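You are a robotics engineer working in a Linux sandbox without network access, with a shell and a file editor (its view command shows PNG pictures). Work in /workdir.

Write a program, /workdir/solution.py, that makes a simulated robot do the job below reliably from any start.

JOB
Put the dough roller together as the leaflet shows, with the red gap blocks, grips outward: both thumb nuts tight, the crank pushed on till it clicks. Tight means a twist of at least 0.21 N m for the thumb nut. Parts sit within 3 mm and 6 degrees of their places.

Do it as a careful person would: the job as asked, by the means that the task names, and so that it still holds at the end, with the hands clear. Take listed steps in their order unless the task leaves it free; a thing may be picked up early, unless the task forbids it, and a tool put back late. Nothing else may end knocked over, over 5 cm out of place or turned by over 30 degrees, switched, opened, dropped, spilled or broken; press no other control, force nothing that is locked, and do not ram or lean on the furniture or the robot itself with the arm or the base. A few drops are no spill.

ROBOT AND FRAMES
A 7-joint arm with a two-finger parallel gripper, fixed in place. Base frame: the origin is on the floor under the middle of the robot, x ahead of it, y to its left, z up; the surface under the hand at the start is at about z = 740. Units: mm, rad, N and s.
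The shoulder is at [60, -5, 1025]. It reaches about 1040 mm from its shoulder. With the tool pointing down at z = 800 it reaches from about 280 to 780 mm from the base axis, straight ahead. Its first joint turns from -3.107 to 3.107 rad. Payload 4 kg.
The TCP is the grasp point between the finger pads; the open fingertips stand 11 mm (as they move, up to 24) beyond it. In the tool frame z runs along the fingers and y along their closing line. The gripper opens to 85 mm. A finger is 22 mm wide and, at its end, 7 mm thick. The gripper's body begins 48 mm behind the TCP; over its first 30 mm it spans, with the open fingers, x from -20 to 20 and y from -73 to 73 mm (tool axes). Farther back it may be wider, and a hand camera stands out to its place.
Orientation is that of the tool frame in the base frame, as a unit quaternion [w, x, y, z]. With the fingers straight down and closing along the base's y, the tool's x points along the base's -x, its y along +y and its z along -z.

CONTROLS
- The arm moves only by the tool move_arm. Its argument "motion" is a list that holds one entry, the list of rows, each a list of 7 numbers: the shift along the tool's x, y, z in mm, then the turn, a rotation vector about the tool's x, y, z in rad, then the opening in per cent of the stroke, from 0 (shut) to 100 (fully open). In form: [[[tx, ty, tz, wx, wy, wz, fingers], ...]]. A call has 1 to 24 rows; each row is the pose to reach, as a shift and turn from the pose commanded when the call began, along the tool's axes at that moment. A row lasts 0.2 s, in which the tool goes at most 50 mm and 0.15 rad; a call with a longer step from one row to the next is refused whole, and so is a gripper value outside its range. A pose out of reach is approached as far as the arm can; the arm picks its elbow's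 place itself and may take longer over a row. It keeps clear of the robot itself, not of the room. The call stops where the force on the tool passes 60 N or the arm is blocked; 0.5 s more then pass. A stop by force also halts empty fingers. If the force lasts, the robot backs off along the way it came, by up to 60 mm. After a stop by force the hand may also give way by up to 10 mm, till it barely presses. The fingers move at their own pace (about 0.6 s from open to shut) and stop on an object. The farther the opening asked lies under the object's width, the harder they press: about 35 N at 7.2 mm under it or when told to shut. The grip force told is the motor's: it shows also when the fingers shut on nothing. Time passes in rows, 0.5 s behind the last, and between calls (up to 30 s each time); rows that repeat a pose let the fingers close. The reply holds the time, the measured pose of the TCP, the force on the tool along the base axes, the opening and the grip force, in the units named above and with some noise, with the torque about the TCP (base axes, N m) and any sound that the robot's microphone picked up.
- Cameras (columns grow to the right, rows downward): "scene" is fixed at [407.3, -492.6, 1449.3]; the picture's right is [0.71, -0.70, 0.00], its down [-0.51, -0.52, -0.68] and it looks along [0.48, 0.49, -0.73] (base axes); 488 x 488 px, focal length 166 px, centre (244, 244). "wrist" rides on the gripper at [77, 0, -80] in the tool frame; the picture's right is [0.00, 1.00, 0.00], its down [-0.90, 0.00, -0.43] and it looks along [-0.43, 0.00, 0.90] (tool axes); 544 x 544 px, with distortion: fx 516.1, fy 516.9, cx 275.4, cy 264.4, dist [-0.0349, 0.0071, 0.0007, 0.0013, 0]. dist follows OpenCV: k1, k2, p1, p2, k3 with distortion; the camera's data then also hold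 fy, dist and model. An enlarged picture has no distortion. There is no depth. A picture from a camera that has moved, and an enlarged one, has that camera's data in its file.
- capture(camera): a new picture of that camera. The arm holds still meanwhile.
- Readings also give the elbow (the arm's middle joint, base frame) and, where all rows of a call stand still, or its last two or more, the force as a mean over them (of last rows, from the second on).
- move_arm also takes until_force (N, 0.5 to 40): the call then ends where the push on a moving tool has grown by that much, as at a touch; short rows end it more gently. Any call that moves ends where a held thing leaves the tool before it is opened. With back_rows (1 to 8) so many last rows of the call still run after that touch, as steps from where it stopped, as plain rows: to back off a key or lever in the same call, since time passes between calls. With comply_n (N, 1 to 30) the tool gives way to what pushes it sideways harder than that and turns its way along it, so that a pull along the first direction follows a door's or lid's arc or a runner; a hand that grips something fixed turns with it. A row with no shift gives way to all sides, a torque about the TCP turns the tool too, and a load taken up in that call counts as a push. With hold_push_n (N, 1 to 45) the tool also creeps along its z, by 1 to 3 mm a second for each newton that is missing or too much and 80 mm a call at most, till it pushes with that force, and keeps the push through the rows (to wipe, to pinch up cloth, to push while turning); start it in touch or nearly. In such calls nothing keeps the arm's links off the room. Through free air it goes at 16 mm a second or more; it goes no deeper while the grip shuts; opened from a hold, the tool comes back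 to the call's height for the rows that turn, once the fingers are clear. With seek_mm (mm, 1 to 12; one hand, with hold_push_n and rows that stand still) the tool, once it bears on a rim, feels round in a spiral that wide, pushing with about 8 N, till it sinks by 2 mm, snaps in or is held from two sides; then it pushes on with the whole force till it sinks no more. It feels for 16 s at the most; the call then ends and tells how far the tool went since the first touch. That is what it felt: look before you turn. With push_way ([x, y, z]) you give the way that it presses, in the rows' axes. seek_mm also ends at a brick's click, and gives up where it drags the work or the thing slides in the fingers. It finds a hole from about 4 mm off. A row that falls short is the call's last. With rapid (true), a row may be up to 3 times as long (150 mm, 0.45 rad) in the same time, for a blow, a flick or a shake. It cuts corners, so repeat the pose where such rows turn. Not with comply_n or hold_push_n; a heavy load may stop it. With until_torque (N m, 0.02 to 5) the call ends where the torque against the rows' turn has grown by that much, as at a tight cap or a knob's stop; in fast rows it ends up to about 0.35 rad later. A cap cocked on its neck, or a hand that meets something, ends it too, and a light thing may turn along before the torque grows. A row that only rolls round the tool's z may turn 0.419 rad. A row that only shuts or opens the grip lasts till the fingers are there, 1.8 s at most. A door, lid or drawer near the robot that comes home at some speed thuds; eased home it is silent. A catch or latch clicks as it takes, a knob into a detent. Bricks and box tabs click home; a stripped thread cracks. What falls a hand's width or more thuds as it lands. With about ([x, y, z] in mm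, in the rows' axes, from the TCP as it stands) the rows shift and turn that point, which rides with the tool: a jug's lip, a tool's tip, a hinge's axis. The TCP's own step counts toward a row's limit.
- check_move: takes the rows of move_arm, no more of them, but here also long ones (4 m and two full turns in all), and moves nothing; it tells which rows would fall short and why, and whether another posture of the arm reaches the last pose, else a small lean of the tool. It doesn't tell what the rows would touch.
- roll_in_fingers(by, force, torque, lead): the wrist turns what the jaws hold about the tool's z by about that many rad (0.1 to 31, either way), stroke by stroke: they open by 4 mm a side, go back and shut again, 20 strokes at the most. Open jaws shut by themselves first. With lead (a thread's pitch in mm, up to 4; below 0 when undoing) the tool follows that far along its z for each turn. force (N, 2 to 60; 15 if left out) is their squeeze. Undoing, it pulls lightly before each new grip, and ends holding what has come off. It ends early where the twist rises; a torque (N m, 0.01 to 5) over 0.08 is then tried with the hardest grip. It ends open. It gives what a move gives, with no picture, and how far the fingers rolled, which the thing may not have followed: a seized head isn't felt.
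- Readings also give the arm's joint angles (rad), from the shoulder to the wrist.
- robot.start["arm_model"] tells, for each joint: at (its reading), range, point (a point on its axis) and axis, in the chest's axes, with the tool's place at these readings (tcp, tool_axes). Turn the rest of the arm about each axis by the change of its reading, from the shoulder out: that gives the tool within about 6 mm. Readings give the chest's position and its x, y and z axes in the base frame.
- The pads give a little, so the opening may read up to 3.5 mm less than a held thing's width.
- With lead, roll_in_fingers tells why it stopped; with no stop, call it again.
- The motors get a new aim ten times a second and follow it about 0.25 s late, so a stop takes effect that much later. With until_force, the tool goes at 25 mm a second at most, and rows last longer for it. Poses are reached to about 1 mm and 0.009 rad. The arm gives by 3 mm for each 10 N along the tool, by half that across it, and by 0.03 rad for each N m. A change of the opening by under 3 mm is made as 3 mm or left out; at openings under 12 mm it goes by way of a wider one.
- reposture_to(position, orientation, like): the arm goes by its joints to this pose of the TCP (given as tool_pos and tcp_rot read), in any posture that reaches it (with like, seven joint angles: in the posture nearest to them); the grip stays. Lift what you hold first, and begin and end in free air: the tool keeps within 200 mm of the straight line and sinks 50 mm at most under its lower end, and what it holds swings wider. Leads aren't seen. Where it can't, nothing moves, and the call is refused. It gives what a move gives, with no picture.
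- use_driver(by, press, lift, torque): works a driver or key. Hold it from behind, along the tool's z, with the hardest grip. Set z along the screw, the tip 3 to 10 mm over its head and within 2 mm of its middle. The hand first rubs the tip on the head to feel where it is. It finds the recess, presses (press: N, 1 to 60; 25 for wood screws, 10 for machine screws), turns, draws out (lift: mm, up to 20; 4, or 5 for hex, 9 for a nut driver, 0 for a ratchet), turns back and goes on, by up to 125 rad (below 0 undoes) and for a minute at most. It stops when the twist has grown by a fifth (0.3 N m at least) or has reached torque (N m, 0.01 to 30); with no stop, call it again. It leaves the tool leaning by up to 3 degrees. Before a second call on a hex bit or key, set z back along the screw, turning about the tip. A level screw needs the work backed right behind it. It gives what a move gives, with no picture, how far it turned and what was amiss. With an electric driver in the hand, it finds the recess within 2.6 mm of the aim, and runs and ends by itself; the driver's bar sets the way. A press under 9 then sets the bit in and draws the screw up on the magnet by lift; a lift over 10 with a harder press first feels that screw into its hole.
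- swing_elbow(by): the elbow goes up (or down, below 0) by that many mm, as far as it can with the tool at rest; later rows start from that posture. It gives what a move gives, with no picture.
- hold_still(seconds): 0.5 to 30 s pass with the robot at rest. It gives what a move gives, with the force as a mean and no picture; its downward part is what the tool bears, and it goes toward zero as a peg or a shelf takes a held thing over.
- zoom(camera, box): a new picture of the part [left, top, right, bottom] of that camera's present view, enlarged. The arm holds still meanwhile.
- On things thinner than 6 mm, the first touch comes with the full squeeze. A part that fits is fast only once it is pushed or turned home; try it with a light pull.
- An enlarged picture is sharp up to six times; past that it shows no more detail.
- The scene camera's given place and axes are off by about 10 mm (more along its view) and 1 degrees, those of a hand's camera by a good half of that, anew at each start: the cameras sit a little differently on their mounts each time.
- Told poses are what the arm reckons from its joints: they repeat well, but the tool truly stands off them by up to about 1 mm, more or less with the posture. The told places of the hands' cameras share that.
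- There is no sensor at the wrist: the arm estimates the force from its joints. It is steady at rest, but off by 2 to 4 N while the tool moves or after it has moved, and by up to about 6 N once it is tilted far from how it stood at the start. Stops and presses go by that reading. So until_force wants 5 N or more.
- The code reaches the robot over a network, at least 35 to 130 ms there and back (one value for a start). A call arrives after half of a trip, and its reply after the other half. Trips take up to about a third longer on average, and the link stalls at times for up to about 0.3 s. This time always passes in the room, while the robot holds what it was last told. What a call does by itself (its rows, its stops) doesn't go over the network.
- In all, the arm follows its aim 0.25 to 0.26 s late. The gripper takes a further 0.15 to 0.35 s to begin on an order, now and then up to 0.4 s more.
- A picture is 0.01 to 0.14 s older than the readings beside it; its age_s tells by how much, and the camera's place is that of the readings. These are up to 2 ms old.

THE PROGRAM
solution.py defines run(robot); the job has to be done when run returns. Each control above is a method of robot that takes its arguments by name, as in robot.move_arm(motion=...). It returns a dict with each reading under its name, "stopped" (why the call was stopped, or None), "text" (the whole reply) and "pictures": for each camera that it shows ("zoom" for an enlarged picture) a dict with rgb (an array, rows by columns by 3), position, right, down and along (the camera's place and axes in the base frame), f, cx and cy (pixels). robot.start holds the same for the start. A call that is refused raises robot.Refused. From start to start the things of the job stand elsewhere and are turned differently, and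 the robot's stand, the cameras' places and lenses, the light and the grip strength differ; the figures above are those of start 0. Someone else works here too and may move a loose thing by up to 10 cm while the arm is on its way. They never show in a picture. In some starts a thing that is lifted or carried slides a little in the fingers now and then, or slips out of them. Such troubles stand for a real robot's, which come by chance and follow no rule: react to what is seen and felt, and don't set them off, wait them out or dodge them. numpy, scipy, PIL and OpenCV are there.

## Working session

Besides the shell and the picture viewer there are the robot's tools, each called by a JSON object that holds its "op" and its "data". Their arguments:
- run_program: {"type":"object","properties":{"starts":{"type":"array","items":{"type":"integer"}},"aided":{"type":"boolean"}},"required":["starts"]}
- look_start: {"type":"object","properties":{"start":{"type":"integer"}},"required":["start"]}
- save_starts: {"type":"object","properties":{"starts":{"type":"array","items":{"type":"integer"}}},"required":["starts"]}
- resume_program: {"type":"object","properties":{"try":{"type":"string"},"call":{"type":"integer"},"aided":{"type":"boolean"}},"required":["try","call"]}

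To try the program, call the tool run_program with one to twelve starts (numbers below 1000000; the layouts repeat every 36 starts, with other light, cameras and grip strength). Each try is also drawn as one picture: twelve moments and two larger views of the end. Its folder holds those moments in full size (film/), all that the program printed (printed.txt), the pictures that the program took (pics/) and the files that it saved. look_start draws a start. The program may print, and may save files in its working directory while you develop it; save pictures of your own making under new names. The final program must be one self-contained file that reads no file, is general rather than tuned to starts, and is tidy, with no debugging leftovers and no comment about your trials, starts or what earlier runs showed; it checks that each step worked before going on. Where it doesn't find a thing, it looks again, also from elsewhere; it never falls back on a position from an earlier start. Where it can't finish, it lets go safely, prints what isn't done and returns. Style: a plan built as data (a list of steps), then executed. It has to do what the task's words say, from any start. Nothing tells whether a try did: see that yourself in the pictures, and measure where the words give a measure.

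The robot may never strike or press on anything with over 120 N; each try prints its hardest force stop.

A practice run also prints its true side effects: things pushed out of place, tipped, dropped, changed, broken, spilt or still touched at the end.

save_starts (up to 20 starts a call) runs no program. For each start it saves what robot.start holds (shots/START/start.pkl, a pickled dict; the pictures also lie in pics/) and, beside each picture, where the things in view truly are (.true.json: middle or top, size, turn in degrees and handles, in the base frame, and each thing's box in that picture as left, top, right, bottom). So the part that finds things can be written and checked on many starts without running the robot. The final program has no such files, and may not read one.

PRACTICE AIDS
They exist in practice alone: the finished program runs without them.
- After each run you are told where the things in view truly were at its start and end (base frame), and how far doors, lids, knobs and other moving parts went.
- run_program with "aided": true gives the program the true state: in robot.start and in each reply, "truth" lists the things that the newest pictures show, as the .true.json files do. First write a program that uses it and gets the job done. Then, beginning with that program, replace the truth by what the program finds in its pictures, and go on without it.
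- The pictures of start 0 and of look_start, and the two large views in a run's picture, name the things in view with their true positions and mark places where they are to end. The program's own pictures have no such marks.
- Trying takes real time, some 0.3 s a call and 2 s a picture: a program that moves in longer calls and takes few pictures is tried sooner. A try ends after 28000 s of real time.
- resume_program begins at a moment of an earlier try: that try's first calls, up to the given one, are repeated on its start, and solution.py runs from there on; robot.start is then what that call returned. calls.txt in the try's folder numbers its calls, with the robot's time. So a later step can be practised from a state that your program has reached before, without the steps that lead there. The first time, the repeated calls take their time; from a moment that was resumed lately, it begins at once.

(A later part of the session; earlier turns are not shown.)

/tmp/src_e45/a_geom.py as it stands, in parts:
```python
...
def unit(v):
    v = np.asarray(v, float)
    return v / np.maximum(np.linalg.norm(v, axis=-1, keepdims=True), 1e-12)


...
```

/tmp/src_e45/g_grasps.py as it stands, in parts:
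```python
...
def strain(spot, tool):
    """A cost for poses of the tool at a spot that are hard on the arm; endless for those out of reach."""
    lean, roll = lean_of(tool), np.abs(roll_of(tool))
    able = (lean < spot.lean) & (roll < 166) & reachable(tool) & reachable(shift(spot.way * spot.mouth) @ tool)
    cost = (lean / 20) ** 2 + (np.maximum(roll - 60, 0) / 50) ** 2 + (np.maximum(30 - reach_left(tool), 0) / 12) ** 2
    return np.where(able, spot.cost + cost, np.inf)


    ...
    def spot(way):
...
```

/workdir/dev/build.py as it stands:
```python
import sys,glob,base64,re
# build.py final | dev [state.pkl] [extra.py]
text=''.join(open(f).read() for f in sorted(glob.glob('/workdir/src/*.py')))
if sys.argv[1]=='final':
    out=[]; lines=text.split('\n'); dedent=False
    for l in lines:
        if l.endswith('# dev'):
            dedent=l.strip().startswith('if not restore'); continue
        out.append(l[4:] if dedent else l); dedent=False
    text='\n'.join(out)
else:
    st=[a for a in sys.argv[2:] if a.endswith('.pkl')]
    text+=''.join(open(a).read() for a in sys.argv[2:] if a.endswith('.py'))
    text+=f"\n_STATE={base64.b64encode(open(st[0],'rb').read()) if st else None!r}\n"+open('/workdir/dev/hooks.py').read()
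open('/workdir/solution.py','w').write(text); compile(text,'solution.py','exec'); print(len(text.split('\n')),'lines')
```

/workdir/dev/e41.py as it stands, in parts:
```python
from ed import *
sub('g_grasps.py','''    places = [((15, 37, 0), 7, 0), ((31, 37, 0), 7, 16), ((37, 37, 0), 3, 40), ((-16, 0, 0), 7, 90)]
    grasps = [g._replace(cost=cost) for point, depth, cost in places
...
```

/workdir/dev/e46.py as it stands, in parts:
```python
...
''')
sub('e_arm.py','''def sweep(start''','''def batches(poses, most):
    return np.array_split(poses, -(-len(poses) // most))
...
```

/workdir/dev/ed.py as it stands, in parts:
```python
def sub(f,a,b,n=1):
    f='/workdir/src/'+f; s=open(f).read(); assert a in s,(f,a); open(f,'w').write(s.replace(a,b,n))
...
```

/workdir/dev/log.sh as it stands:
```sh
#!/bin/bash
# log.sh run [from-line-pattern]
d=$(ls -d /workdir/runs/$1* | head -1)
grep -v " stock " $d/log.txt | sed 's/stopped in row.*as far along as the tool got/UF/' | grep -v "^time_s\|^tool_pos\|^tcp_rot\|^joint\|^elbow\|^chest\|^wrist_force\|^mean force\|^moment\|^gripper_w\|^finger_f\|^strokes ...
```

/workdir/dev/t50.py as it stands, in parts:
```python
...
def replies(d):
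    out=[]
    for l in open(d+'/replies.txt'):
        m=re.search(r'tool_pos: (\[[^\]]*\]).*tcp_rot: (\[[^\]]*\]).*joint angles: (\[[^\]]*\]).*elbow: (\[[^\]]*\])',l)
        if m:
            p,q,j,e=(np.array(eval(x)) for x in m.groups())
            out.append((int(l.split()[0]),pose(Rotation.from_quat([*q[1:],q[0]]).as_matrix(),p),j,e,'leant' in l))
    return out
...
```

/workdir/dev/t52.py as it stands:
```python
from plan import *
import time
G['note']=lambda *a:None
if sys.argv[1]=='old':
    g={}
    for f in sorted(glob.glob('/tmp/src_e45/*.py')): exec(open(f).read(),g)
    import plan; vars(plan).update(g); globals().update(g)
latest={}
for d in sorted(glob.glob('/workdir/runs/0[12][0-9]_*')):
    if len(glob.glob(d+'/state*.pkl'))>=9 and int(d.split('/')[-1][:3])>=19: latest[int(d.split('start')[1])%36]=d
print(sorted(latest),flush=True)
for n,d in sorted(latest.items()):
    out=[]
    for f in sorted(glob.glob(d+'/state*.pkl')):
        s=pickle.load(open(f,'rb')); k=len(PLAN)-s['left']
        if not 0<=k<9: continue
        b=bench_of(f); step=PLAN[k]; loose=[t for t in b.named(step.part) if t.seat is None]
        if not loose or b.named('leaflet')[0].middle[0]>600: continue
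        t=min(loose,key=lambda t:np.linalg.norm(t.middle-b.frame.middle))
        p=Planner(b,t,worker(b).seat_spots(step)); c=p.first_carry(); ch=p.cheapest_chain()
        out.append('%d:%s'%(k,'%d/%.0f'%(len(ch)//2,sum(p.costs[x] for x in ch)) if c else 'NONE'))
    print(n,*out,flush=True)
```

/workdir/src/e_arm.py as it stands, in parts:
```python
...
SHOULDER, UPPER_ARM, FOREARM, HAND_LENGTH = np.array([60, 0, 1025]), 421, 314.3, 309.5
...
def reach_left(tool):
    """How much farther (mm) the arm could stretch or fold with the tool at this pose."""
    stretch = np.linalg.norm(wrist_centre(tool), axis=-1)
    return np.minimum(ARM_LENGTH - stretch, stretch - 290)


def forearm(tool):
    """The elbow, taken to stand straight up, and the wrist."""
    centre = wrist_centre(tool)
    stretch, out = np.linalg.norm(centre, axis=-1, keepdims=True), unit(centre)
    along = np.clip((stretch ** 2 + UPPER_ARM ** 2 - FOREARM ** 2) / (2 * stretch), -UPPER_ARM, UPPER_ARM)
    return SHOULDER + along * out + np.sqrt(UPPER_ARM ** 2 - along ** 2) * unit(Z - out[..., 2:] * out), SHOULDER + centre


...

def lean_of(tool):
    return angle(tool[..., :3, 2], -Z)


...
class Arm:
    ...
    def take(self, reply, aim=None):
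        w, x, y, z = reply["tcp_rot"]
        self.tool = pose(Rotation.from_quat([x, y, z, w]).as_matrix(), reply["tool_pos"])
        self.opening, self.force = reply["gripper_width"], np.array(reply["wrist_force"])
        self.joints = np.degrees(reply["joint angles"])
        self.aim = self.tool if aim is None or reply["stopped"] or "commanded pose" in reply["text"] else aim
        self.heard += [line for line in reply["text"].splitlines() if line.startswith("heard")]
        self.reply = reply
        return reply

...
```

```bash
cd /workdir; rm -rf /tmp/src_e45; cp -r src /tmp/src_e45; cat > dev/e47.py <<'E'
from ed import *
sub('e_arm.py','''        self.aim = self.tool if aim is None or reply["stopped"] or "commanded pose" in reply["text"] else aim
''','''        cut_short = reply["stopped"] or "commanded pose" in reply["text"] or "out of reach" in reply["text"]
        self.aim = self.tool if aim is None or cut_short else aim
''')
sub('e_arm.py','''def lean_of(tool):''','''def inward_bend(tool):
    """How far (as a sine) the wrist bends the same way as the elbow; around 0 it is apt to flip."""
    elbow, wrist = forearm(tool)
    return (np.cross(unit(np.cross(Z, wrist - SHOULDER)), unit(wrist - elbow)) * tool[..., :3, 2]).sum(-1)


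def lean_of(tool):''')
sub('g_grasps.py','''    cost = (lean / 20) ** 2 + (np.maximum(roll - 60, 0) / 50) ** 2 + (np.maximum(30 - reach_left(tool), 0) / 12) ** 2
    return np.where(able, spot.cost + cost, np.inf)
''','''    strains = [lean / 20, (roll - 60) / 50, (30 - reach_left(tool)) / 12, (0.35 - inward_bend(tool)) / 0.1]
    return np.where(able, spot.cost + (np.maximum(strains, 0) ** 2).sum(0), np.inf)
''')
E
cd dev; python e47.py; cat > t53.py <<'E'
from t50 import *
R=[(inward_bend(T),np.sin(j[5])*np.cos(j[4])) for d in sorted(glob.glob('/workdir/runs/030_*')) for n,T,j,e,_ in replies(d) if abs(j[2])<0.3]
R=np.array(R); print(len(R),np.percentile(R[:,0]-R[:,1],[1,50,99]),np.percentile(R[:,0],[0,1,5,20]))
E
python t53.py; (python t52.py old > /tmp/old.txt 2>&1 &) ; timeout 560 python t52.py new > /tmp/new.txt 2>&1; sleep 10; wc -l /tmp/old.txt /tmp/new.txt; diff /tmp/old.txt /tmp/new.txt | grep "^[<>]" | sort -k2,2n -s; grep -c NONE /tmp/old.txt /tmp/new.txt
```

```text
3185 [-0.07014048  0.00223086  0.05510772] [-0.61841526 -0.07190934  0.44587155  0.76668304]
  35 /tmp/old.txt
  35 /tmp/new.txt
  70 total
< 0 0:1/9 1:2/64 2:1/12 3:1/6 4:1/6 5:1/10 6:1/9 7:1/12 8:1/11
> 0 0:1/9 1:2/65 2:1/12 3:1/6 4:1/6 5:1/10 6:1/9 7:1/12 8:1/11
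< 1 1:1/26 2:1/30 3:1/6 4:1/5 5:1/7 6:1/9 7:2/19 8:1/6
> 1 1:1/26 2:1/30 3:1/6 4:1/5 5:1/7 6:1/9 7:2/20 8:1/6
< 2 0:1/15 1:1/9 2:1/13 3:1/19 4:1/8 5:1/7 6:1/13 7:1/5 8:1/8
> 2 0:1/15 1:1/9 2:1/13 3:1/19 4:1/11 5:1/7 6:1/13 7:1/5 8:1/8
< 5 0:1/20 1:2/64 2:1/8 3:1/29 4:1/6 5:1/10 6:1/8 7:1/6 8:1/9
> 5 0:1/20 1:2/69 2:1/8 3:1/29 4:1/6 5:1/10 6:1/8 7:1/6 8:1/9
< 6 0:1/11 1:2/62 2:1/8 3:1/8 4:1/6 5:1/8 6:2/32 7:1/6 8:1/7
> 6 0:1/11 1:2/64 2:1/8 3:1/8 4:1/6 5:1/8 6:2/32 7:1/6 8:1/7
< 7 0:1/22 1:2/49 2:2/109 3:1/6 4:1/6 5:1/12 6:2/22 7:1/17 8:1/9
> 7 0:1/22 1:2/50 2:2/109 3:1/6 4:1/6 5:1/12 6:2/22 7:1/17 8:1/9
< 8 0:1/33 1:1/21 2:1/23 3:1/7 4:1/6 5:2/23 6:1/8 7:2/17 8:1/10
> 8 0:1/33 1:1/21 2:1/23 3:1/7 4:1/6 5:2/23 6:1/8 7:2/18 8:1/10
< 12 0:1/15 1:1/8 2:1/8 3:1/7 4:1/6 5:2/26 6:1/9 7:2/15 8:1/12
> 12 0:1/15 1:1/8 2:1/8 3:1/7 4:1/6 5:2/26 6:1/9 7:2/17 8:1/12
< 14 0:1/8 1:1/20 2:2/70 3:1/6 4:1/6 5:1/40 6:1/8 7:1/8 8:1/8
> 14 0:1/8 1:1/20 2:2/84 3:1/6 4:1/6 5:1/40 6:1/8 7:1/8 8:1/8
< 17 0:1/8 1:1/23 2:1/8 3:1/6 4:1/6 5:1/9 6:1/10 7:1/12 8:1/13
> 17 0:1/8 1:1/23 2:1/8 3:1/6 4:1/6 5:1/9 6:1/10 7:1/18 8:1/13
< 22 0:1/20 1:2/51 2:2/32 3:1/52 4:1/6 5:1/9 6:1/42 7:1/6 8:1/108
> 22 0:1/20 1:2/52 2:2/32 3:1/52 4:1/6 5:1/9 6:1/42 7:1/6 8:1/108
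< 26 0:1/34 1:2/50 2:1/7 3:1/6 4:1/6 5:1/11 6:1/8 7:1/8 8:1/8
> 26 0:1/34 1:2/52 2:1/7 3:1/6 4:1/6 5:1/11 6:1/8 7:1/8 8:1/8
< 27 0:1/10 1:2/63 2:1/8 3:1/7 4:1/6 5:1/8 6:2/23 7:1/6 8:1/9
> 27 0:1/10 1:2/70 2:1/8 3:1/7 4:1/6 5:1/8 6:2/23 7:1/6 8:1/9
< 28 0:NONE 1:1/7 2:1/8 3:1/6 4:1/6 5:1/10 6:NONE 7:1/12 8:1/7
> 28 0:NONE 1:1/7 2:1/8 3:1/6 4:1/6 5:1/10 6:NONE 7:1/36 8:1/7
< 30 0:1/9 1:1/12 2:1/13 3:1/6 4:1/6 5:1/8 6:1/9 7:1/15 8:1/10
> 30 0:1/9 1:1/12 2:1/13 3:1/6 4:1/6 5:1/8 6:1/9 7:1/32 8:1/10
< 31 0:1/11 1:2/65 2:1/9 3:1/9 4:1/6 5:1/33 6:1/12 7:1/15 8:1/13
> 31 0:1/11 1:2/65 2:1/9 3:1/9 4:1/6 5:1/33 6:1/12 7:1/31 8:1/13
< 32 1:1/71 2:1/70 3:1/6 4:1/5 5:2/25 6:2/27 7:1/15 8:1/9
> 32 1:1/71 2:1/70 3:1/6 4:1/5 5:2/25 6:2/27 7:1/18 8:1/9
< 33 0:1/12 1:1/7 2:1/9 3:1/6 4:1/6 5:1/7 6:1/18 7:1/19 8:1/9
> 33 0:1/12 1:1/7 2:1/9 3:1/6 4:1/6 5:1/7 6:1/37 7:1/19 8:1/9
< 35 0:1/12 1:2/58 2:1/8 3:1/6 4:1/6 5:2/35 6:2/36 7:1/13 8:1/8
> 35 0:1/12 1:2/77 2:1/8 3:1/6 4:1/6 5:2/36 6:2/36 7:1/16 8:1/8
/tmp/old.txt:2
/tmp/new.txt:2
```

```bash
cd /workdir; W=170 dev/log.sh 030_start110 | grep -v "frame 0\.\|stock\|lifted\|rolled\|stopped:" | awk '$1>=720' | cut -c1-185 | head -50
```

```text
 751  1234s c161 find again feed table 0.75 <433.0 -119.5 818.0 yaw-79 tilt180>
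 759  1257s c163 inspect feed table 0.77 <432.7 -118.9 817.6 yaw-79 tilt180>
 762  1257s c164 plan feed table site 76 width 8 cost 34.00 3.00 2.00 lean 0.10 0.00 roll 33.30 -4.20 early 2 open 26 26 tries 0 61 chain 3
 765  1262s c164 before grasp 0.82 [-0.2 0.3 0.0 | 0.3 0.3 -0.2]
 769  1269s c164 gripped 8.20 32.60 [0.9 -0.4 -0.1] [-0.7 -0.4 -0.5 | 0.2 -0.1 -0.0]
 777  1278s c164 in hand 0.57 [0.3 -0.1 0.2 | 0.7 0.8 0.1] or 0.81 SLID [-0.1 -0.1 6.2 | 0.0 0.4 -0.0]
 777  1278s c164 new hold 52.00
 782  1281s c165 in hand 0.78 [-0.1 -0.1 0.4 | 0.1 0.1 -0.0] or 0.78
 783  1283s c165 fed in -1.73 [-0.8 -0.3 1.5] UF
 794  1294s c167 inspect feed table 0.78 <750.8 -30.4 817.6 yaw80 tilt180>
 797  1294s c168 plan feed table site 18 width 8 cost 34.00 8.09 7.38 lean 45.12 45.00 roll -15.37 50.25 early 2 open 26 26 tries 0 23 chain 2
 802  1303s c168 before grasp 0.77 [0.0 0.1 0.1 | -0.3 0.1 -0.1]
 806  1309s c168 gripped 8.20 32.70 [-1.0 0.5 1.2] [-0.7 -0.3 -0.3 | 0.1 -0.0 -0.3]
 818  1324s c169 in hand 0.83 [1.2 -0.2 0.2 | 0.3 0.2 -0.2] or 0.85
 819  1326s c169 fed in -2.24 [2.6 -1.3 2.0] UF
 834  1342s c171 inspect feed table 0.73 <332.1 -456.0 766.9 yaw100 tilt90>
 837  1342s c172 plan feed table site 1 width 4.60 cost 0.23 9.30 6.04 lean 49.94 40.09 roll -72.69 66.72 early 0 open 22.60 22.60 tries 0 2 chain 1
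 841  1348s c172 before grasp 0.77 [-0.0 0.1 0.1 | -0.3 0.2 -0.2]
 845  1355s c172 gripped 0.00 25.80 [-0.9 1.0 -0.3] [-0.2 0.3 -0.1 | 0.1 -0.1 0.1]
 848  1359s c172 TROUBLE the fingers missed the feed table <193.5 -424.5 825.9 yaw-170 tilt130>
 858  1368s c174 inspect feed table 0.68 <343.5 -453.7 743.1 yaw-80 tilt68>
 861  1368s c175 plan feed table site 1 width 4.60 cost 0.00 6.79 4.26 lean 38.02 30.09 roll -81.27 60.05 early 0 open 22.60 22.60 tries 0 2 chain 1
 867  1378s c175 before grasp 0.75 [0.2 0.1 0.1 | -0.3 0.1 -0.1]
 871  1384s c175 gripped 5.10 30.70 [-1.4 -0.5 -0.8] [-0.1 -0.6 -0.4 | 0.2 0.0 -0.0]
 883  1400s c175 in hand 0.75 [-0.2 -0.0 0.0 | -0.2 0.6 -0.2] or 0.74
 885  1403s c175 fed in -0.50 [-2.8 0.8 2.5] None
 901  1420s c176 at seat? feed table 0.76 -0.82 0.69
 901  1420s c176 STEP crank pushed on till it clicks 
 910  1430s c177 inspect crank 0.73 <573.4 171.9 761.8 yaw91 tilt1>
 913  1430s c178 plan crank site 1 width 21.40 cost 0.00 5.29 3.69 lean 1.24 0.17 roll 68.83 -49.01 early 0 open 39.40 39.40 tries 0 24 chain 1
 917  1436s c178 before grasp 0.66 [-0.3 -0.0 -0.1 | 0.0 0.0 -0.0]
 921  1442s c178 gripped 22.10 32.60 [0.6 -1.1 0.5] [-0.0 -0.6 -0.5 | 0.1 0.1 0.3]
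 933  1456s c178 in hand 0.68 [0.8 0.0 0.2 | 0.3 1.6 -0.2] or 0.68
 935  1459s c178 SOUND ['heard: snap']
 935  1459s c178 fed in -0.89 [1.4 -4.1 -2.3] None
 935  1459s c178 pushed ['heard: snap']
 946  1470s c181 at seat? crank 0.73 -0.25 0.72
 946  1470s c181 STEP crank's handle straight down 
 946  1470s c181 crank off 88.36
 951  1477s c183 before grasp 0.72 [-0.3 0.3 0.2 | -0.0 -0.3 0.2]
 951  1477s c183 nudge -87.36 8.00 58.09
 953  1485s c183 nudged [0.8 -0.5 0.2] None
 961  1492s c184 at seat? crank 0.72 0.09 0.71
 961  1492s c184 crank off 0.76
```

```bash
cd /workdir && python dev/build.py dev && wc -l solution.py src/*.py && ls runs | tail -15
```

```text
2169 lines
  2168 solution.py
   236 src/a_geom.py
   113 src/b_parts.py
   224 src/c_edges.py
   151 src/d_search.py
   143 src/d_things.py
   186 src/e_arm.py
   135 src/f_bench.py
   289 src/g_grasps.py
   212 src/h_scout.py
   356 src/i_work.py
    38 src/j_plan.py
  4251 total
028_start133
028_start98
029_start114
030_start103
030_start108
030_start109
030_start110
030_start112
030_start113
030_start114
030_start117
030_start118
030_start119
030_start131
030_start137
```

```bash
cd /workdir && cat src/a_geom.py src/b_parts.py src/c_edges.py
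```

```text
import itertools
from collections import namedtuple
from functools import cached_property, lru_cache

import cv2
import numpy as np
from scipy.spatial.transform import Rotation

X, Y, Z = np.eye(3)


# ---------------------------------------------------------------- poses (4 x 4, mm)

def unit(v):
    v = np.asarray(v, float)
    return v / np.maximum(np.linalg.norm(v, axis=-1, keepdims=True), 1e-12)


def pose(rot=np.eye(3), at=(0, 0, 0)):
    T = np.eye(4)
    T[:3, :3], T[:3, 3] = rot, at
    return T


def shift(*v):
    return pose(at=np.ravel(v))


def turn(axis, degrees):
    return pose(Rotation.from_rotvec(unit(axis) * np.radians(degrees)).as_matrix())


def spun(axis, step):
    return [turn(axis, a) for a in range(0, 360, step)]


def inv(T):
    return pose(T[:3, :3].T, -T[:3, :3].T @ T[:3, 3])


def apply(T, points):
    return np.asarray(points, float) @ T[:3, :3].T + T[:3, 3]


def rotvec(rot):
    return Rotation.from_matrix(rot[:3, :3]).as_rotvec()


def nudged(T, step):
    """T shifted by step[:3] and turned about its own origin by step[3:], in the outer axes."""
    return pose(Rotation.from_rotvec(step[3:]).as_matrix() @ T[:3, :3], T[:3, 3] + step[:3])


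def offset(A, B):
    """The step that nudges A onto B."""
    return np.r_[B[:3, 3] - A[:3, 3], rotvec(B[:3, :3] @ A[:3, :3].T)]


def gap(A, B):
    """Distance (mm) and angle (degrees) between two poses."""
    step = offset(A, B)
    return np.linalg.norm(step[:3]), np.degrees(np.linalg.norm(step[3:]))


def angle(a, b):
    return np.degrees(np.arccos(np.clip((unit(a) * unit(b)).sum(-1), -1, 1)))


def swing(a, b):
    """The least turn that takes direction a to direction b."""
    axis = np.cross(a, b)
    if np.linalg.norm(axis) < 1e-9:
        axis = np.cross(a, X if abs(a[0]) < 0.9 else Y)
    return turn(axis, angle(a, b))


def heading(v):
    return np.degrees(np.arctan2(v[..., 1], v[..., 0]))


# ---------------------------------------------------------------- shapes from convex solids

# edges: rows of start, end and the normals of the two faces; rods: rows of start, end, radius
Solid = namedtuple("Solid", "planes corners edges rods")
AXES = {"x": np.array([Y, Z, X]), "y": np.array([Z, X, Y]), "z": np.eye(3)}


def prism(outline, axis, lo, hi):
    """A convex outline (anticlockwise, in the two axes that follow `axis`) drawn from lo to hi."""
    u, v, w = AXES[axis]
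    ring = np.array([a * u + b * v for a, b in outline])
    ahead = np.roll(ring, -1, 0)
    normals = unit(np.cross(ahead - ring, w))
    edges = []
    for i, (a, b, n) in enumerate(zip(ring, ahead, normals)):
        edges += [(a + lo * w, b + lo * w, n, -w), (a + hi * w, b + hi * w, n, w),
                  (a + lo * w, a + hi * w, n, normals[i - 1])]
    planes = np.vstack([np.c_[normals, (normals * ring).sum(1)], [*w, hi], [*-w, -lo]])
    return Solid(planes, np.vstack([ring + lo * w, ring + hi * w]), edges, [])


def hull(points):
    points = np.array(points, np.float32)
    return cv2.convexHull(points)[:, 0].astype(float)


def box(x0, x1, y0, y1, z0, z1):
    (x0, x1), (y0, y1) = sorted((x0, x1)), sorted((y0, y1))
    return prism([(x0, y0), (x1, y0), (x1, y1), (x0, y1)], "z", z0, z1)


def circle(axis, centre, radius, level, n1, n2, count=48):
    """Edges round `axis`; n1 and n2 are the faces' normals as (radial, axial)."""
    u, v, w = AXES[axis]
    middle = centre[0] * u + centre[1] * v + level * w
    count = int(np.clip(radius * 3, 16, count))
    half = np.pi / count
    edges = []
    for a in np.arange(count) * 2 * half:
        out = np.cos(a) * u + np.sin(a) * v
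        side = np.cross(w, out) * radius * half
        at = middle + radius * out
        edges.append((at - side, at + side, n1[0] * out + n1[1] * w, n2[0] * out + n2[1] * w))
    return edges


def rod(axis, centre, radius, lo, hi, bevel=(0, 0), bore=0):
    """A cylinder with bevelled ends; a bore shows as a circle on both of them."""
    u, v, w = AXES[axis]
    middle = centre[0] * u + centre[1] * v
    a = np.arange(12) * np.pi / 6
    out = np.outer(np.cos(a), u) + np.outer(np.sin(a), v)
    planes = [np.c_[out, out @ middle + radius * np.cos(np.pi / 12)], [*w, hi], [*-w, -lo]]
    edges, corners = [], []
    for level, sign, cut in ((lo, -1, bevel[0]), (hi, 1, bevel[1])):
        corners += [middle + out * radius + (level - sign * cut) * w, middle + out * (radius - cut) + level * w]
        slope = unit([1, sign]) if cut else (1, 0)
        edges += circle(axis, centre, radius - cut, level, slope, (0, sign))
        if cut:
            edges += circle(axis, centre, radius, level - sign * cut, (1, 0), slope)
            normals = unit(out + sign * w)
            planes.append(np.c_[normals, (normals * corners[-1]).sum(1) - 0.04 * radius])
        if bore:
            edges += circle(axis, centre, bore, level, (0, sign), (0, sign))
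    limb = (middle + (lo + bevel[0]) * w, middle + (hi - bevel[1]) * w, radius)
    return Solid(np.vstack(planes), np.vstack(corners), edges, [limb])


class Shape:
    """A union of convex solids, with points along its edges every `spacing` mm."""

    def __init__(self, spacing, *solids):
        self.solids = solids
        self.planes = np.vstack([s.planes for s in solids])
        self.first_plane = np.cumsum([0] + [len(s.planes) for s in solids[:-1]])
        self.corners = np.vstack([s.corners for s in solids])
        self.low, self.high = self.corners.min(0), self.corners.max(0)
        self.middle = (self.low + self.high) / 2
        self.radius = np.linalg.norm(self.corners - self.middle, axis=1).max()

        def along(a, b):
            count = max(1, int(np.linalg.norm(b - a) / spacing + 0.377))
            return [(a + (b - a) * (k + 0.5) / count, unit(b - a)) for k in range(count)]

        marks = np.array([(p, t, n1, n2) for s in solids for a, b, n1, n2 in s.edges for p, t in along(a, b)])
        point, _, n1, n2 = marks.transpose(1, 0, 2)
        keep = self.distance(point) > -0.1
        for top, side in ((n1, n2), (n2, n1)):
            beyond = point + 0.5 * unit(side - top * (side * top).sum(1, keepdims=True))
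            flush = (self.distance(beyond - 0.2 * top) < 0) & (self.distance(beyond + 0.2 * top) > 0)
            keep &= ~flush | ((top * side).sum(1) > 0.99)
        self.marks = marks[keep]
        self.limbs = np.array([(*p, *t, r) for s in solids for a, b, r in s.rods for p, t in along(a, b)]).reshape(-1, 7)
        centre, axis, radius = self.limbs[:, :3], self.limbs[:, 3:6], self.limbs[:, 6:]
        u, v = np.roll(axis, 1, 1) * radius, np.roll(axis, 2, 1) * radius
        flanks = [centre + np.cos(a) * u + np.sin(a) * v for a in np.arange(8) * np.pi / 4]
        self.skin = np.vstack([self.corners, self.marks[:, 0], *flanks])

    def distance(self, points):
        """A lower bound of each point's distance from the shape; below 0 inside."""
        heights = points @ self.planes[:, :3].T - self.planes[:, 3]
        return np.maximum.reduceat(heights, self.first_plane, axis=1).min(1)

    def hides(self, eye, points, grow):
        """Which points the shape, grown by `grow` mm, hides from the eye."""
        room = self.planes[:, 3] + grow - self.planes[:, :3] @ eye
        rate = (points - eye) @ self.planes[:, :3].T
        rate[np.abs(rate) < 1e-9] = 1e-9
        reach = room / rate
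        enter = np.maximum.reduceat(np.where(rate < 0, reach, 0), self.first_plane, axis=1)
        leave = np.minimum.reduceat(np.where(rate > 0, reach, 1), self.first_plane, axis=1)
        return (np.maximum(enter, 0) < np.minimum(leave, 1)).any(1)

    @cached_property
    def core(self):
        """A few points spread through the shape's inside."""
        points = np.random.default_rng(0).uniform(self.low, self.high, (900, 3))
        return points[self.distance(points) < 0][:32]

    def outline(self, eye, coarse=False):
        """Edge points that show from the eye, their tangents, and which of them bound the shape."""
        point, tangent, n1, n2 = self.marks.transpose(1, 0, 2)
        sight = unit(eye - point)
        f1, f2 = (n1 * sight).sum(1), (n2 * sight).sum(1)
        bounds = np.minimum(f1, f2) <= 0
        show = np.maximum(f1, f2) > 0.03
        points, tangents, bounding = [point[show]], [tangent[show]], [bounds[show]]
        centre, axis, radius = self.limbs[:, :3], self.limbs[:, 3:6], self.limbs[:, 6:]
        out = eye - centre
        out -= axis * (out * axis).sum(1, keepdims=True)
        ratio = radius / np.maximum(np.linalg.norm(out, axis=1, keepdims=True), 1.01 * radius)
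        for sign in (-1, 1):
            points.append(centre + radius * (ratio * unit(out) + sign * np.sqrt(1 - ratio ** 2) * np.cross(axis, unit(out))))
            tangents.append(axis)
            bounding.append(np.ones(len(axis), bool))
        every = sum(map(len, points)) // 110 + 1 if coarse else 1
        points, tangents, bounding = (np.concatenate(a)[::every] for a in (points, tangents, bounding))
        free = ~self.hides(eye, points, -0.15)
        return points[free], tangents[free], bounding[free]


def clearance(a, Ta, b, Tb, far=15):
    """About how far two shapes are apart, up to `far` mm; below 0 where they overlap."""
    if np.linalg.norm(apply(Ta, a.middle) - apply(Tb, b.middle)) > a.radius + b.radius + far:
        return far
    least = far
    for shape, other, T in ((a, b, inv(Ta) @ Tb), (b, a, inv(Tb) @ Ta)):
        points = apply(T, other.skin)
        points = points[((points > shape.low - least) & (points < shape.high + least)).all(1)]
        if len(points):
            least = min(least, shape.distance(points).min())
    return least


def lowest(shape, T):
    return apply(T, shape.corners)[:, 2].min()


# ---------------------------------------------------------------- the parts and the hand
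# The frame's axes: x along the rollers toward the crank, y from the sockets to the back, z up.

SLOT_Y, CHEEK_X, CHEEK_TOP, STUD_TOP, STUD_Y = 17.6, 75.0, 122.0, 146.0, 20.0
SOCKET_X, SOCKET_Y, SOCKET_TOP = 40.0, -35.5, 32.2
STEEL_Z, BLOCK_Z, WOOD_Z = 60.0, 66.1, 100.0
TABLE, BOARD = 740.0, 750.0
SIDES = (1, -1)


def frame_shape():
    solids = [box(-94.8, 94.8, -67.4, 67.4, 0.5, 11.7)]
    for side in SIDES:
        lo, hi = sorted((side * (CHEEK_X - 5.6), side * (CHEEK_X + 5.6)))
        outlines = [[(-40, 11.7), (40, 11.7), (31.6, 54), (-31.6, 54)]]
        post = [(6.7, 54), (31.6, 54), (31.6, 118.7), (29, CHEEK_TOP), (9.3, CHEEK_TOP), (6.7, 117.5)]
        outlines += [post, [(-y, z) for y, z in post[::-1]]]
        solids += [prism([(SLOT_Y + y, z) for y, z in outline], "x", lo, hi) for outline in outlines]
        solids.append(rod("z", (side * CHEEK_X, SLOT_Y - side * STUD_Y), 4, CHEEK_TOP, STUD_TOP, (0, 1)))
        solids.append(rod("z", (side * SOCKET_X, SOCKET_Y), 8.9, 11.7, SOCKET_TOP, bore=5.9))
    return Shape(3, *solids)


def roller_shape(*more):
    return Shape(3, rod("x", (0, 0), 18, -62, 62, (1, 1)), rod("x", (0, 0), 9, -68.2, 68.2, (2.8, 2.8)),
                 rod("x", (0, 0), 6, -83, 83, (1, 1)), *more)


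def block_shape(height):
    return Shape(1.5, box(-13.2, 0, -6, 6, 0, height), box(0, 3.4, -9.9, 9.9, 0.3, height),
                 box(3.4, 16, -7, 7, height - 16.9, height), box(-16, -13.2, -8.8, 8.8, 3.3, height - 5.8))


def bridge_shape():
    solids = [rod("x", (0, 7), 6.9, -63, 63)]
    for side in SIDES:
        solids += [box(side * 63.1, side * 87, -32, 32, 0, 7.8), box(side * 69, side * 81, -6, 6, -15.5, 0),
                   rod("z", (side * CHEEK_X, -side * STUD_Y), 5, 7.7, 7.8, bore=5)]
    return Shape(3, *solids)


def feed_shape():
    solids = [box(-57.8, 57.8, -26.9, 26.9, 58.2, 63)]
    for side in SIDES:
        solids += [box(side * 53.2, side * 57.8, -26.9, 26.9, 63, 77.9), rod("z", (side * SOCKET_X, 0), 4, 0, 58.2, (1.5, 0))]
    return Shape(3, *solids)


def leaflet_shape():
    """A sheet that leans back from its foot at y = 0, with the space of its stand behind it."""
    wedge = prism([(0, 0), (193, 0), (153, 263), (150, 265), (0, 5)], "x", -210, 210)
    up, out = np.array([0, 0.5, 0.866]), np.array([0, -0.866, 0.5])
    lines = [((-210, s), (210, s)) for s in (0, 95, 182.5, 269.5, 300)]
    lines += [((x, 0), (x, 300)) for x in (-210, 210)] + [((x, 95), (x, 269.5)) for x in (-101, 0, 101)]
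    edges = [(x0 * X + s0 * up + 5 * Z, x1 * X + s1 * up + 5 * Z, out, -out) for (x0, s0), (x1, s1) in lines]
    return Shape(6, wedge._replace(edges=edges))


FRAME = frame_shape()
STEEL = roller_shape(rod("x", (0, 0), 5, 83, 103, (0, 1.5)))
WOOD = roller_shape()
SPLINE = Shape(1.5, STEEL.solids[-1])
RED, BLUE = block_shape(27.9), block_shape(25.5)
BRIDGE = bridge_shape()
NUT = Shape(1.5, rod("z", (0, 0), 14.75, 5, 15, bore=4), rod("z", (0, 0), 8, 0, 5, bore=4))
FEED = feed_shape()
CRANK = Shape(2, rod("x", (0, 0), 11, -22, 0, bore=7), box(-6.4, 0, 0, 42.8, -5.9, 5.9), rod("x", (37, 0), 10.7, 0, 45, (3.3, 2.2)))
LEAFLET = leaflet_shape()
BOARD_SHAPE = Shape(5, box(-115, 115, -140, 140, 0, 10))
CRADLES = Shape(3, *(rod("z", (side * 40, 84), 13, 10, 30) for side in SIDES),
                *(box(x - 5.5, x + 5.5, y - 3, y + 3, 10, 22) for x in (-45, 25) for y in (-113, -75, -38, 0)))
STEEL_CRADLE = (-10, -94, 28)

STROKE = 85.0
DOWN = turn(Y, 180)


def fingertip(opening):
    """How far the fingertips stand beyond the TCP: they swing on links."""
    return np.sqrt(57.15 ** 2 - (opening / 2 - 5.1) ** 2) - 32.9


def pads(opening):
    half, tip = opening / 2, fingertip(opening)
    outline = [(tip - 37.4, -11), (tip - 3, -11), (tip, -8), (tip, 8), (tip - 3, 11), (tip - 37.4, 11)]
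    return [prism(outline, "y", *sorted((side * half, side * (half + 6.6)))) for side in SIDES]


def pad_shape(opening):
    return Shape(1.5, *pads(opening))


@lru_cache(None)
def fingers_shape(opening):
    half, tip = opening / 2, fingertip(opening)
    knuckle = np.array([55.3, -63.8]) + np.array([6.8, -23.8]) * opening / STROKE
    links = [(half + 1, tip - 38), (half + 14, tip - 38), (half + 32, tip - 46), knuckle + (7, 4), knuckle + (7, -7),
             (30, -95), (5, -80)]
    solids = pads(opening) + [box(-20, 20, -25, 25, -80, -48)]
    for side in SIDES:
        solids.append(box(-7.5, 7.5, side * (half + 6.6), side * (half + 13.4), tip - 38, tip - 4))
        solids.append(prism(hull([(side * y, z) for y, z in links]), "x", -19.5, 19.5))
    return Shape(4, *solids)


def fingers(opening):
    return fingers_shape(round(float(np.clip(opening, 0, STROKE)) * 2) / 2)


WRIST = Shape(12, rod("z", (0, 0), 41, -140, -72), rod("z", (0, 0), 48, -360, -140), box(-62, -30, -22, 22, -122, -60),
              box(30, 103, -19, 19, -125, -66), box(30, 92, -47, 47, -170, -135))


# ---------------------------------------------------------------- fitting shapes to pictures

def told_pose(picture):
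    u, _, vt = np.linalg.svd(np.c_[picture["right"], picture["down"], picture["along"]])
    return pose(u @ vt, picture["position"])


class Camera:
    """What is learnt of the hand camera: its error on the mount, and the table's tones in its pictures."""

    def __init__(self, picture, tool):
        self.mount, self.table = np.eye(4), np.zeros(3, np.float32)
        self.on_tool = inv(tool) @ told_pose(picture)
        self.f, self.centre, self.size = picture["f"], np.array([picture["cx"], picture["cy"]]), len(picture["rgb"])

    def window(self, tool, point, radius):
        """The square of the picture that holds a ball round the point."""
        local = apply(inv(tool @ self.on_tool @ self.mount), point)
        half = min(self.f * radius / max(local[2], 1), self.size / 2)
        middle = np.clip(self.f * local[:2] / max(local[2], 1) + self.centre, half, self.size - half)
        return np.clip([*(middle - half), *(middle + half)], 0, self.size).tolist()


class View:
    """An undistorted picture of the hand camera."""

    def __init__(self, picture, camera, tool, opening):
        self.rgb = np.asarray(picture["rgb"])
        self.size = self.rgb.shape[0]
        self.f, self.centre = picture["f"], np.array([picture["cx"], picture["cy"]]) - 0.5
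        self.told = told_pose(picture)
        self.mount, self.table, self.tool, self.opening = camera.mount, camera.table, tool, opening
        self.hand, self.tints = [(fingers(opening), tool)], {}
        log = np.log(cv2.GaussianBlur(self.rgb.astype(np.float32), (0, 0), 0.8) + 12)
        r, g, b = log.transpose(2, 0, 1)
        self.tones = np.dstack([(r + g + b) / 3, 1.5 * (r - g), 1.2 * (g - b)])

    @property
    def camera(self):
        return self.told @ self.mount

    @property
    def eye(self):
        return self.camera[:3, 3]

    def pixels(self, points):
        local = apply(inv(self.camera), points)
        return self.f * local[..., :2] / np.maximum(local[..., 2:], 1) + self.centre

    def ray(self, pixels):
        flat = (np.asarray(pixels, float) - self.centre) / self.f
        return unit(np.concatenate([flat, np.ones_like(flat[..., :1])], -1) @ self.camera[:3, :3].T)

    def on_level(self, pixels, z):
        ray = self.ray(pixels)
        return self.eye + ray * ((z - self.eye[2]) / np.minimum(ray[..., 2:], -0.05))

    def scale(self, point):
        """Pixels per mm at a point."""
        return self.f / max(apply(inv(self.camera), point)[2], 20)

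    def inside(self, pixels, margin=3):
        return ((pixels > margin) & (pixels < self.size - 1 - margin)).all(-1)

    def hidden(self, points, others=()):
        out = np.zeros(len(points), bool)
        for things, grow in ((self.hand, 1.5), (others, 0.3)):
            for shape, T in things:
                back = inv(T)
                out |= shape.hides(apply(back, self.eye), apply(back, points), grow)
        return out

    def shows(self, shape, T, others):
        """Whether a fair part of the shape would be seen at this pose."""
        points = apply(T, shape.core)
        return (self.inside(self.pixels(points)) & ~self.hidden(points, others)).mean() > 0.25

    def silhouette(self, shape, T):
        mask = np.zeros((self.size, self.size), np.uint8)
        for solid in shape.solids:
            corners = np.clip(self.pixels(apply(T, solid.corners)), -5000, 5000)
            cv2.fillConvexPoly(mask, cv2.convexHull(np.round(corners * 4).astype(np.int32)), 1, shift=2)
        return mask > 0

    def covered(self, others=()):
        """The pixels that the hand and these things take up (of a board, its rim), and the picture's rim."""
        mask = np.ones((self.size, self.size), np.uint8)
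        mask[1:-1, 1:-1] = 0
        for shape, T in [*self.hand, *others]:
            area = self.silhouette(shape, T).astype(np.uint8)
            mask |= area - cv2.erode(area, np.ones((7, 7), np.uint8)) if shape is BOARD_SHAPE else area
        return cv2.dilate(mask, np.ones((7, 7), np.uint8)) > 0

    def hues(self):
        """Brightness, red over green and green over blue, each against the table's."""
        return (self.tones - self.table).transpose(2, 0, 1)

    def tinted(self, tint):
        if tint not in self.tints:
            self.tints[tint] = tint(self)
        return self.tints[tint]

    @cached_property
    def edges(self):
        return edge_map(self)


class Match:
    """A shape's edge points in one view, each paired with the likeliest picture edge within `reach` mm."""

    def __init__(self, view, shape, T, others, reach, own=False):
        points, tangents, bounding = shape.outline(apply(inv(T), view.eye))
        world, tangents = apply(T, points), tangents @ T[:3, :3].T
        pixels = view.pixels(world)
        along = view.pixels(world + 0.1 * tangents) - pixels
        self.scale = view.scale(apply(T, shape.middle))
        use = view.inside(pixels) & (np.linalg.norm(along, axis=1) > 0.025 * self.scale)
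        use &= own | ~view.hidden(world, others)
        self.view, self.points, self.bounding = view, points[use], bounding[use]
        self.pixels, along = pixels[use], unit(along[use])
        self.normal = np.c_[-along[:, 1], along[:, 0]]
        self.found = self.strength = self.miss = np.zeros(0)
        if use.any():
            self.pair(along, max(reach * self.scale, 2.5))

    def pair(self, along, reach):
        steps = np.arange(-int(reach) - 2, int(reach) + 3)
        line = self.pixels[:, None] + steps[:, None] * self.normal[:, None]
        profile = sum(cv2.remap(self.view.tones, (line + k * along[:, None]).astype(np.float32), None,
                                cv2.INTER_LINEAR, borderMode=cv2.BORDER_REPLICATE) for k in (-2, -1, 0, 1, 2)) / 5
        slope = np.linalg.norm(profile[:, 2:] - profile[:, :-2], axis=2) / 2
        before, here, after = slope[:, :-2], slope[:, 1:-1], slope[:, 2:]
        steps = steps[2:-2]
        peak = (here >= before) & (here > after)
        merit = peak * here / (here + 0.04) * np.exp(-0.5 * (steps / (0.6 * reach)) ** 2)
        rows, best = np.arange(len(merit)), merit.argmax(1)
        a, b, c = before[rows, best], here[rows, best], after[rows, best]
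        self.miss = steps[best] + np.clip(0.5 * (a - c) / np.minimum(a - 2 * b + c, -1e-6), -0.5, 0.5)
        self.strength = peak[rows, best] * b ** 2 / (b ** 2 + 0.025 ** 2)
        self.found = (self.pixels * self.normal).sum(1) + self.miss

    def linearised(self, T):
        """Residuals in mm, and their slopes by a nudge of the shape and of the camera's mount."""
        view, camera = self.view, self.view.camera
        world = apply(T, self.points)
        local = apply(inv(camera), world)
        depth = np.maximum(local[:, 2:], 1)
        flat = local[:, :2] / depth
        residual = ((view.f * flat + view.centre) * self.normal).sum(1) - self.found
        by_local = np.c_[self.normal, -(self.normal * flat).sum(1)] * view.f / depth / self.scale
        by_world = by_local @ camera[:3, :3].T
        return (residual / self.scale, np.c_[by_world, np.cross(world - T[:3, 3], by_world)],
                -np.c_[by_local, np.cross(local, by_local)])

    def weights(self, residual, width):
        width = max(width, 0.7 / self.scale)
        return self.strength * np.where(self.bounding, 1, 0.5) / (1 + (residual / width) ** 2) ** 2


def agreement(views, shape, T, others=(), fewest=0.15):
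    """The share of the shape's visible edges that the pictures bear out; less, if under `fewest` of all are visible."""
    hit = total = 0
    for view in views:
        m = Match(view, shape, T, others, 1.2)
        weight = np.where(m.bounding, 1, 0.35)
        hit += (weight * m.strength * np.exp(-0.5 * (m.miss / max(0.45 * m.scale, 0.9)) ** 2)).sum()
        total += weight.sum()
    return hit / max(total + 5, fewest * len(shape.marks))


def fit(views, shape, T, others=(), reaches=(5, 3, 2, 1.2, 0.8), prior=None):
    """The pose near T at which the shape's edges meet those of the pictures.

    `prior` is a pose and a 6 x 6 stiffness that holds the fit to it."""
    for reach in reaches:
        matches = [m for m in (Match(v, shape, T, others, reach) for v in views) if len(m.points)]
        for width in (0.8 * reach, 0.5 * reach, 0.3 * reach):
            H = np.diag([0.05] * 3 + [0.05 * shape.radius ** 2] * 3)
            g = np.zeros(6)
            for m in matches:
                residual, J, _ = m.linearised(T)
                w = m.weights(residual, width)
                H, g = H + (J.T * w) @ J, g + J.T @ (w * residual)
            if prior is not None:
                H, g = H + prior[1], g + prior[1] @ offset(prior[0], T)
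            T = nudged(T, -np.linalg.solve(H, g))
    return T


def near(T, mm, degrees, axes=np.eye(4)):
    """A prior that holds a pose about that closely, along and about each of the axes."""
    spread = np.r_[np.broadcast_to(mm, 3), np.radians(np.broadcast_to(degrees, 3))]
    both = np.kron(np.eye(2), axes[:3, :3])
    return T, both @ np.diag(4 / spread ** 2) @ both.T


def level_prior(T, mm, degrees):
    """A prior that holds only a pose's height and lean."""
    return near(T, (1e3, 1e3, mm), (degrees, degrees, 1e3))


def calibrate(mount, pad_views, views=(), shape=None, T=np.eye(4), reaches=(9, 8, 6, 5, 4, 3, 2, 1.2, 0.8, 0.6)):
    """Corrects `mount` in place, by the pads in some views and by a level thing in others; gives that thing's pose."""
    held, stiffness = level_prior(T, 1.5, 0.15)
    loose = np.diag([0.03] * 3 + [0.1 / 0.002 ** 2] * 3)
    for reach in reaches:
        matches = [(Match(v, shape, T, (), reach), None) for v in views]
        matches += [(Match(v, pad_shape(v.opening), v.tool, (), min(reach, 2), own=True), v.tool) for v in pad_views]
        for width in (0.8 * reach, 0.5 * reach, 0.3 * reach):
            H, g = np.diag([0.05] * 3 + [500] * 3 + [0] * 6), np.zeros(12)
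            H[:6, :6] += stiffness
            H[6:, 6:] += loose
            g[:6], g[6:] = stiffness @ offset(held, T), loose @ offset(np.eye(4), mount)
            for m, fixed in matches:
                if len(m.points):
                    residual, by_pose, by_mount = m.linearised(T if fixed is None else fixed)
                    J, w = np.c_[by_pose * (fixed is None), by_mount], m.weights(residual, width)
                    H, g = H + (J.T * w) @ J, g + J.T @ (w * residual)
            step = -np.linalg.solve(H, g)
            T = nudged(T, step[:6])
            mount[:] = mount @ nudged(np.eye(4), step[6:])
    return T
```

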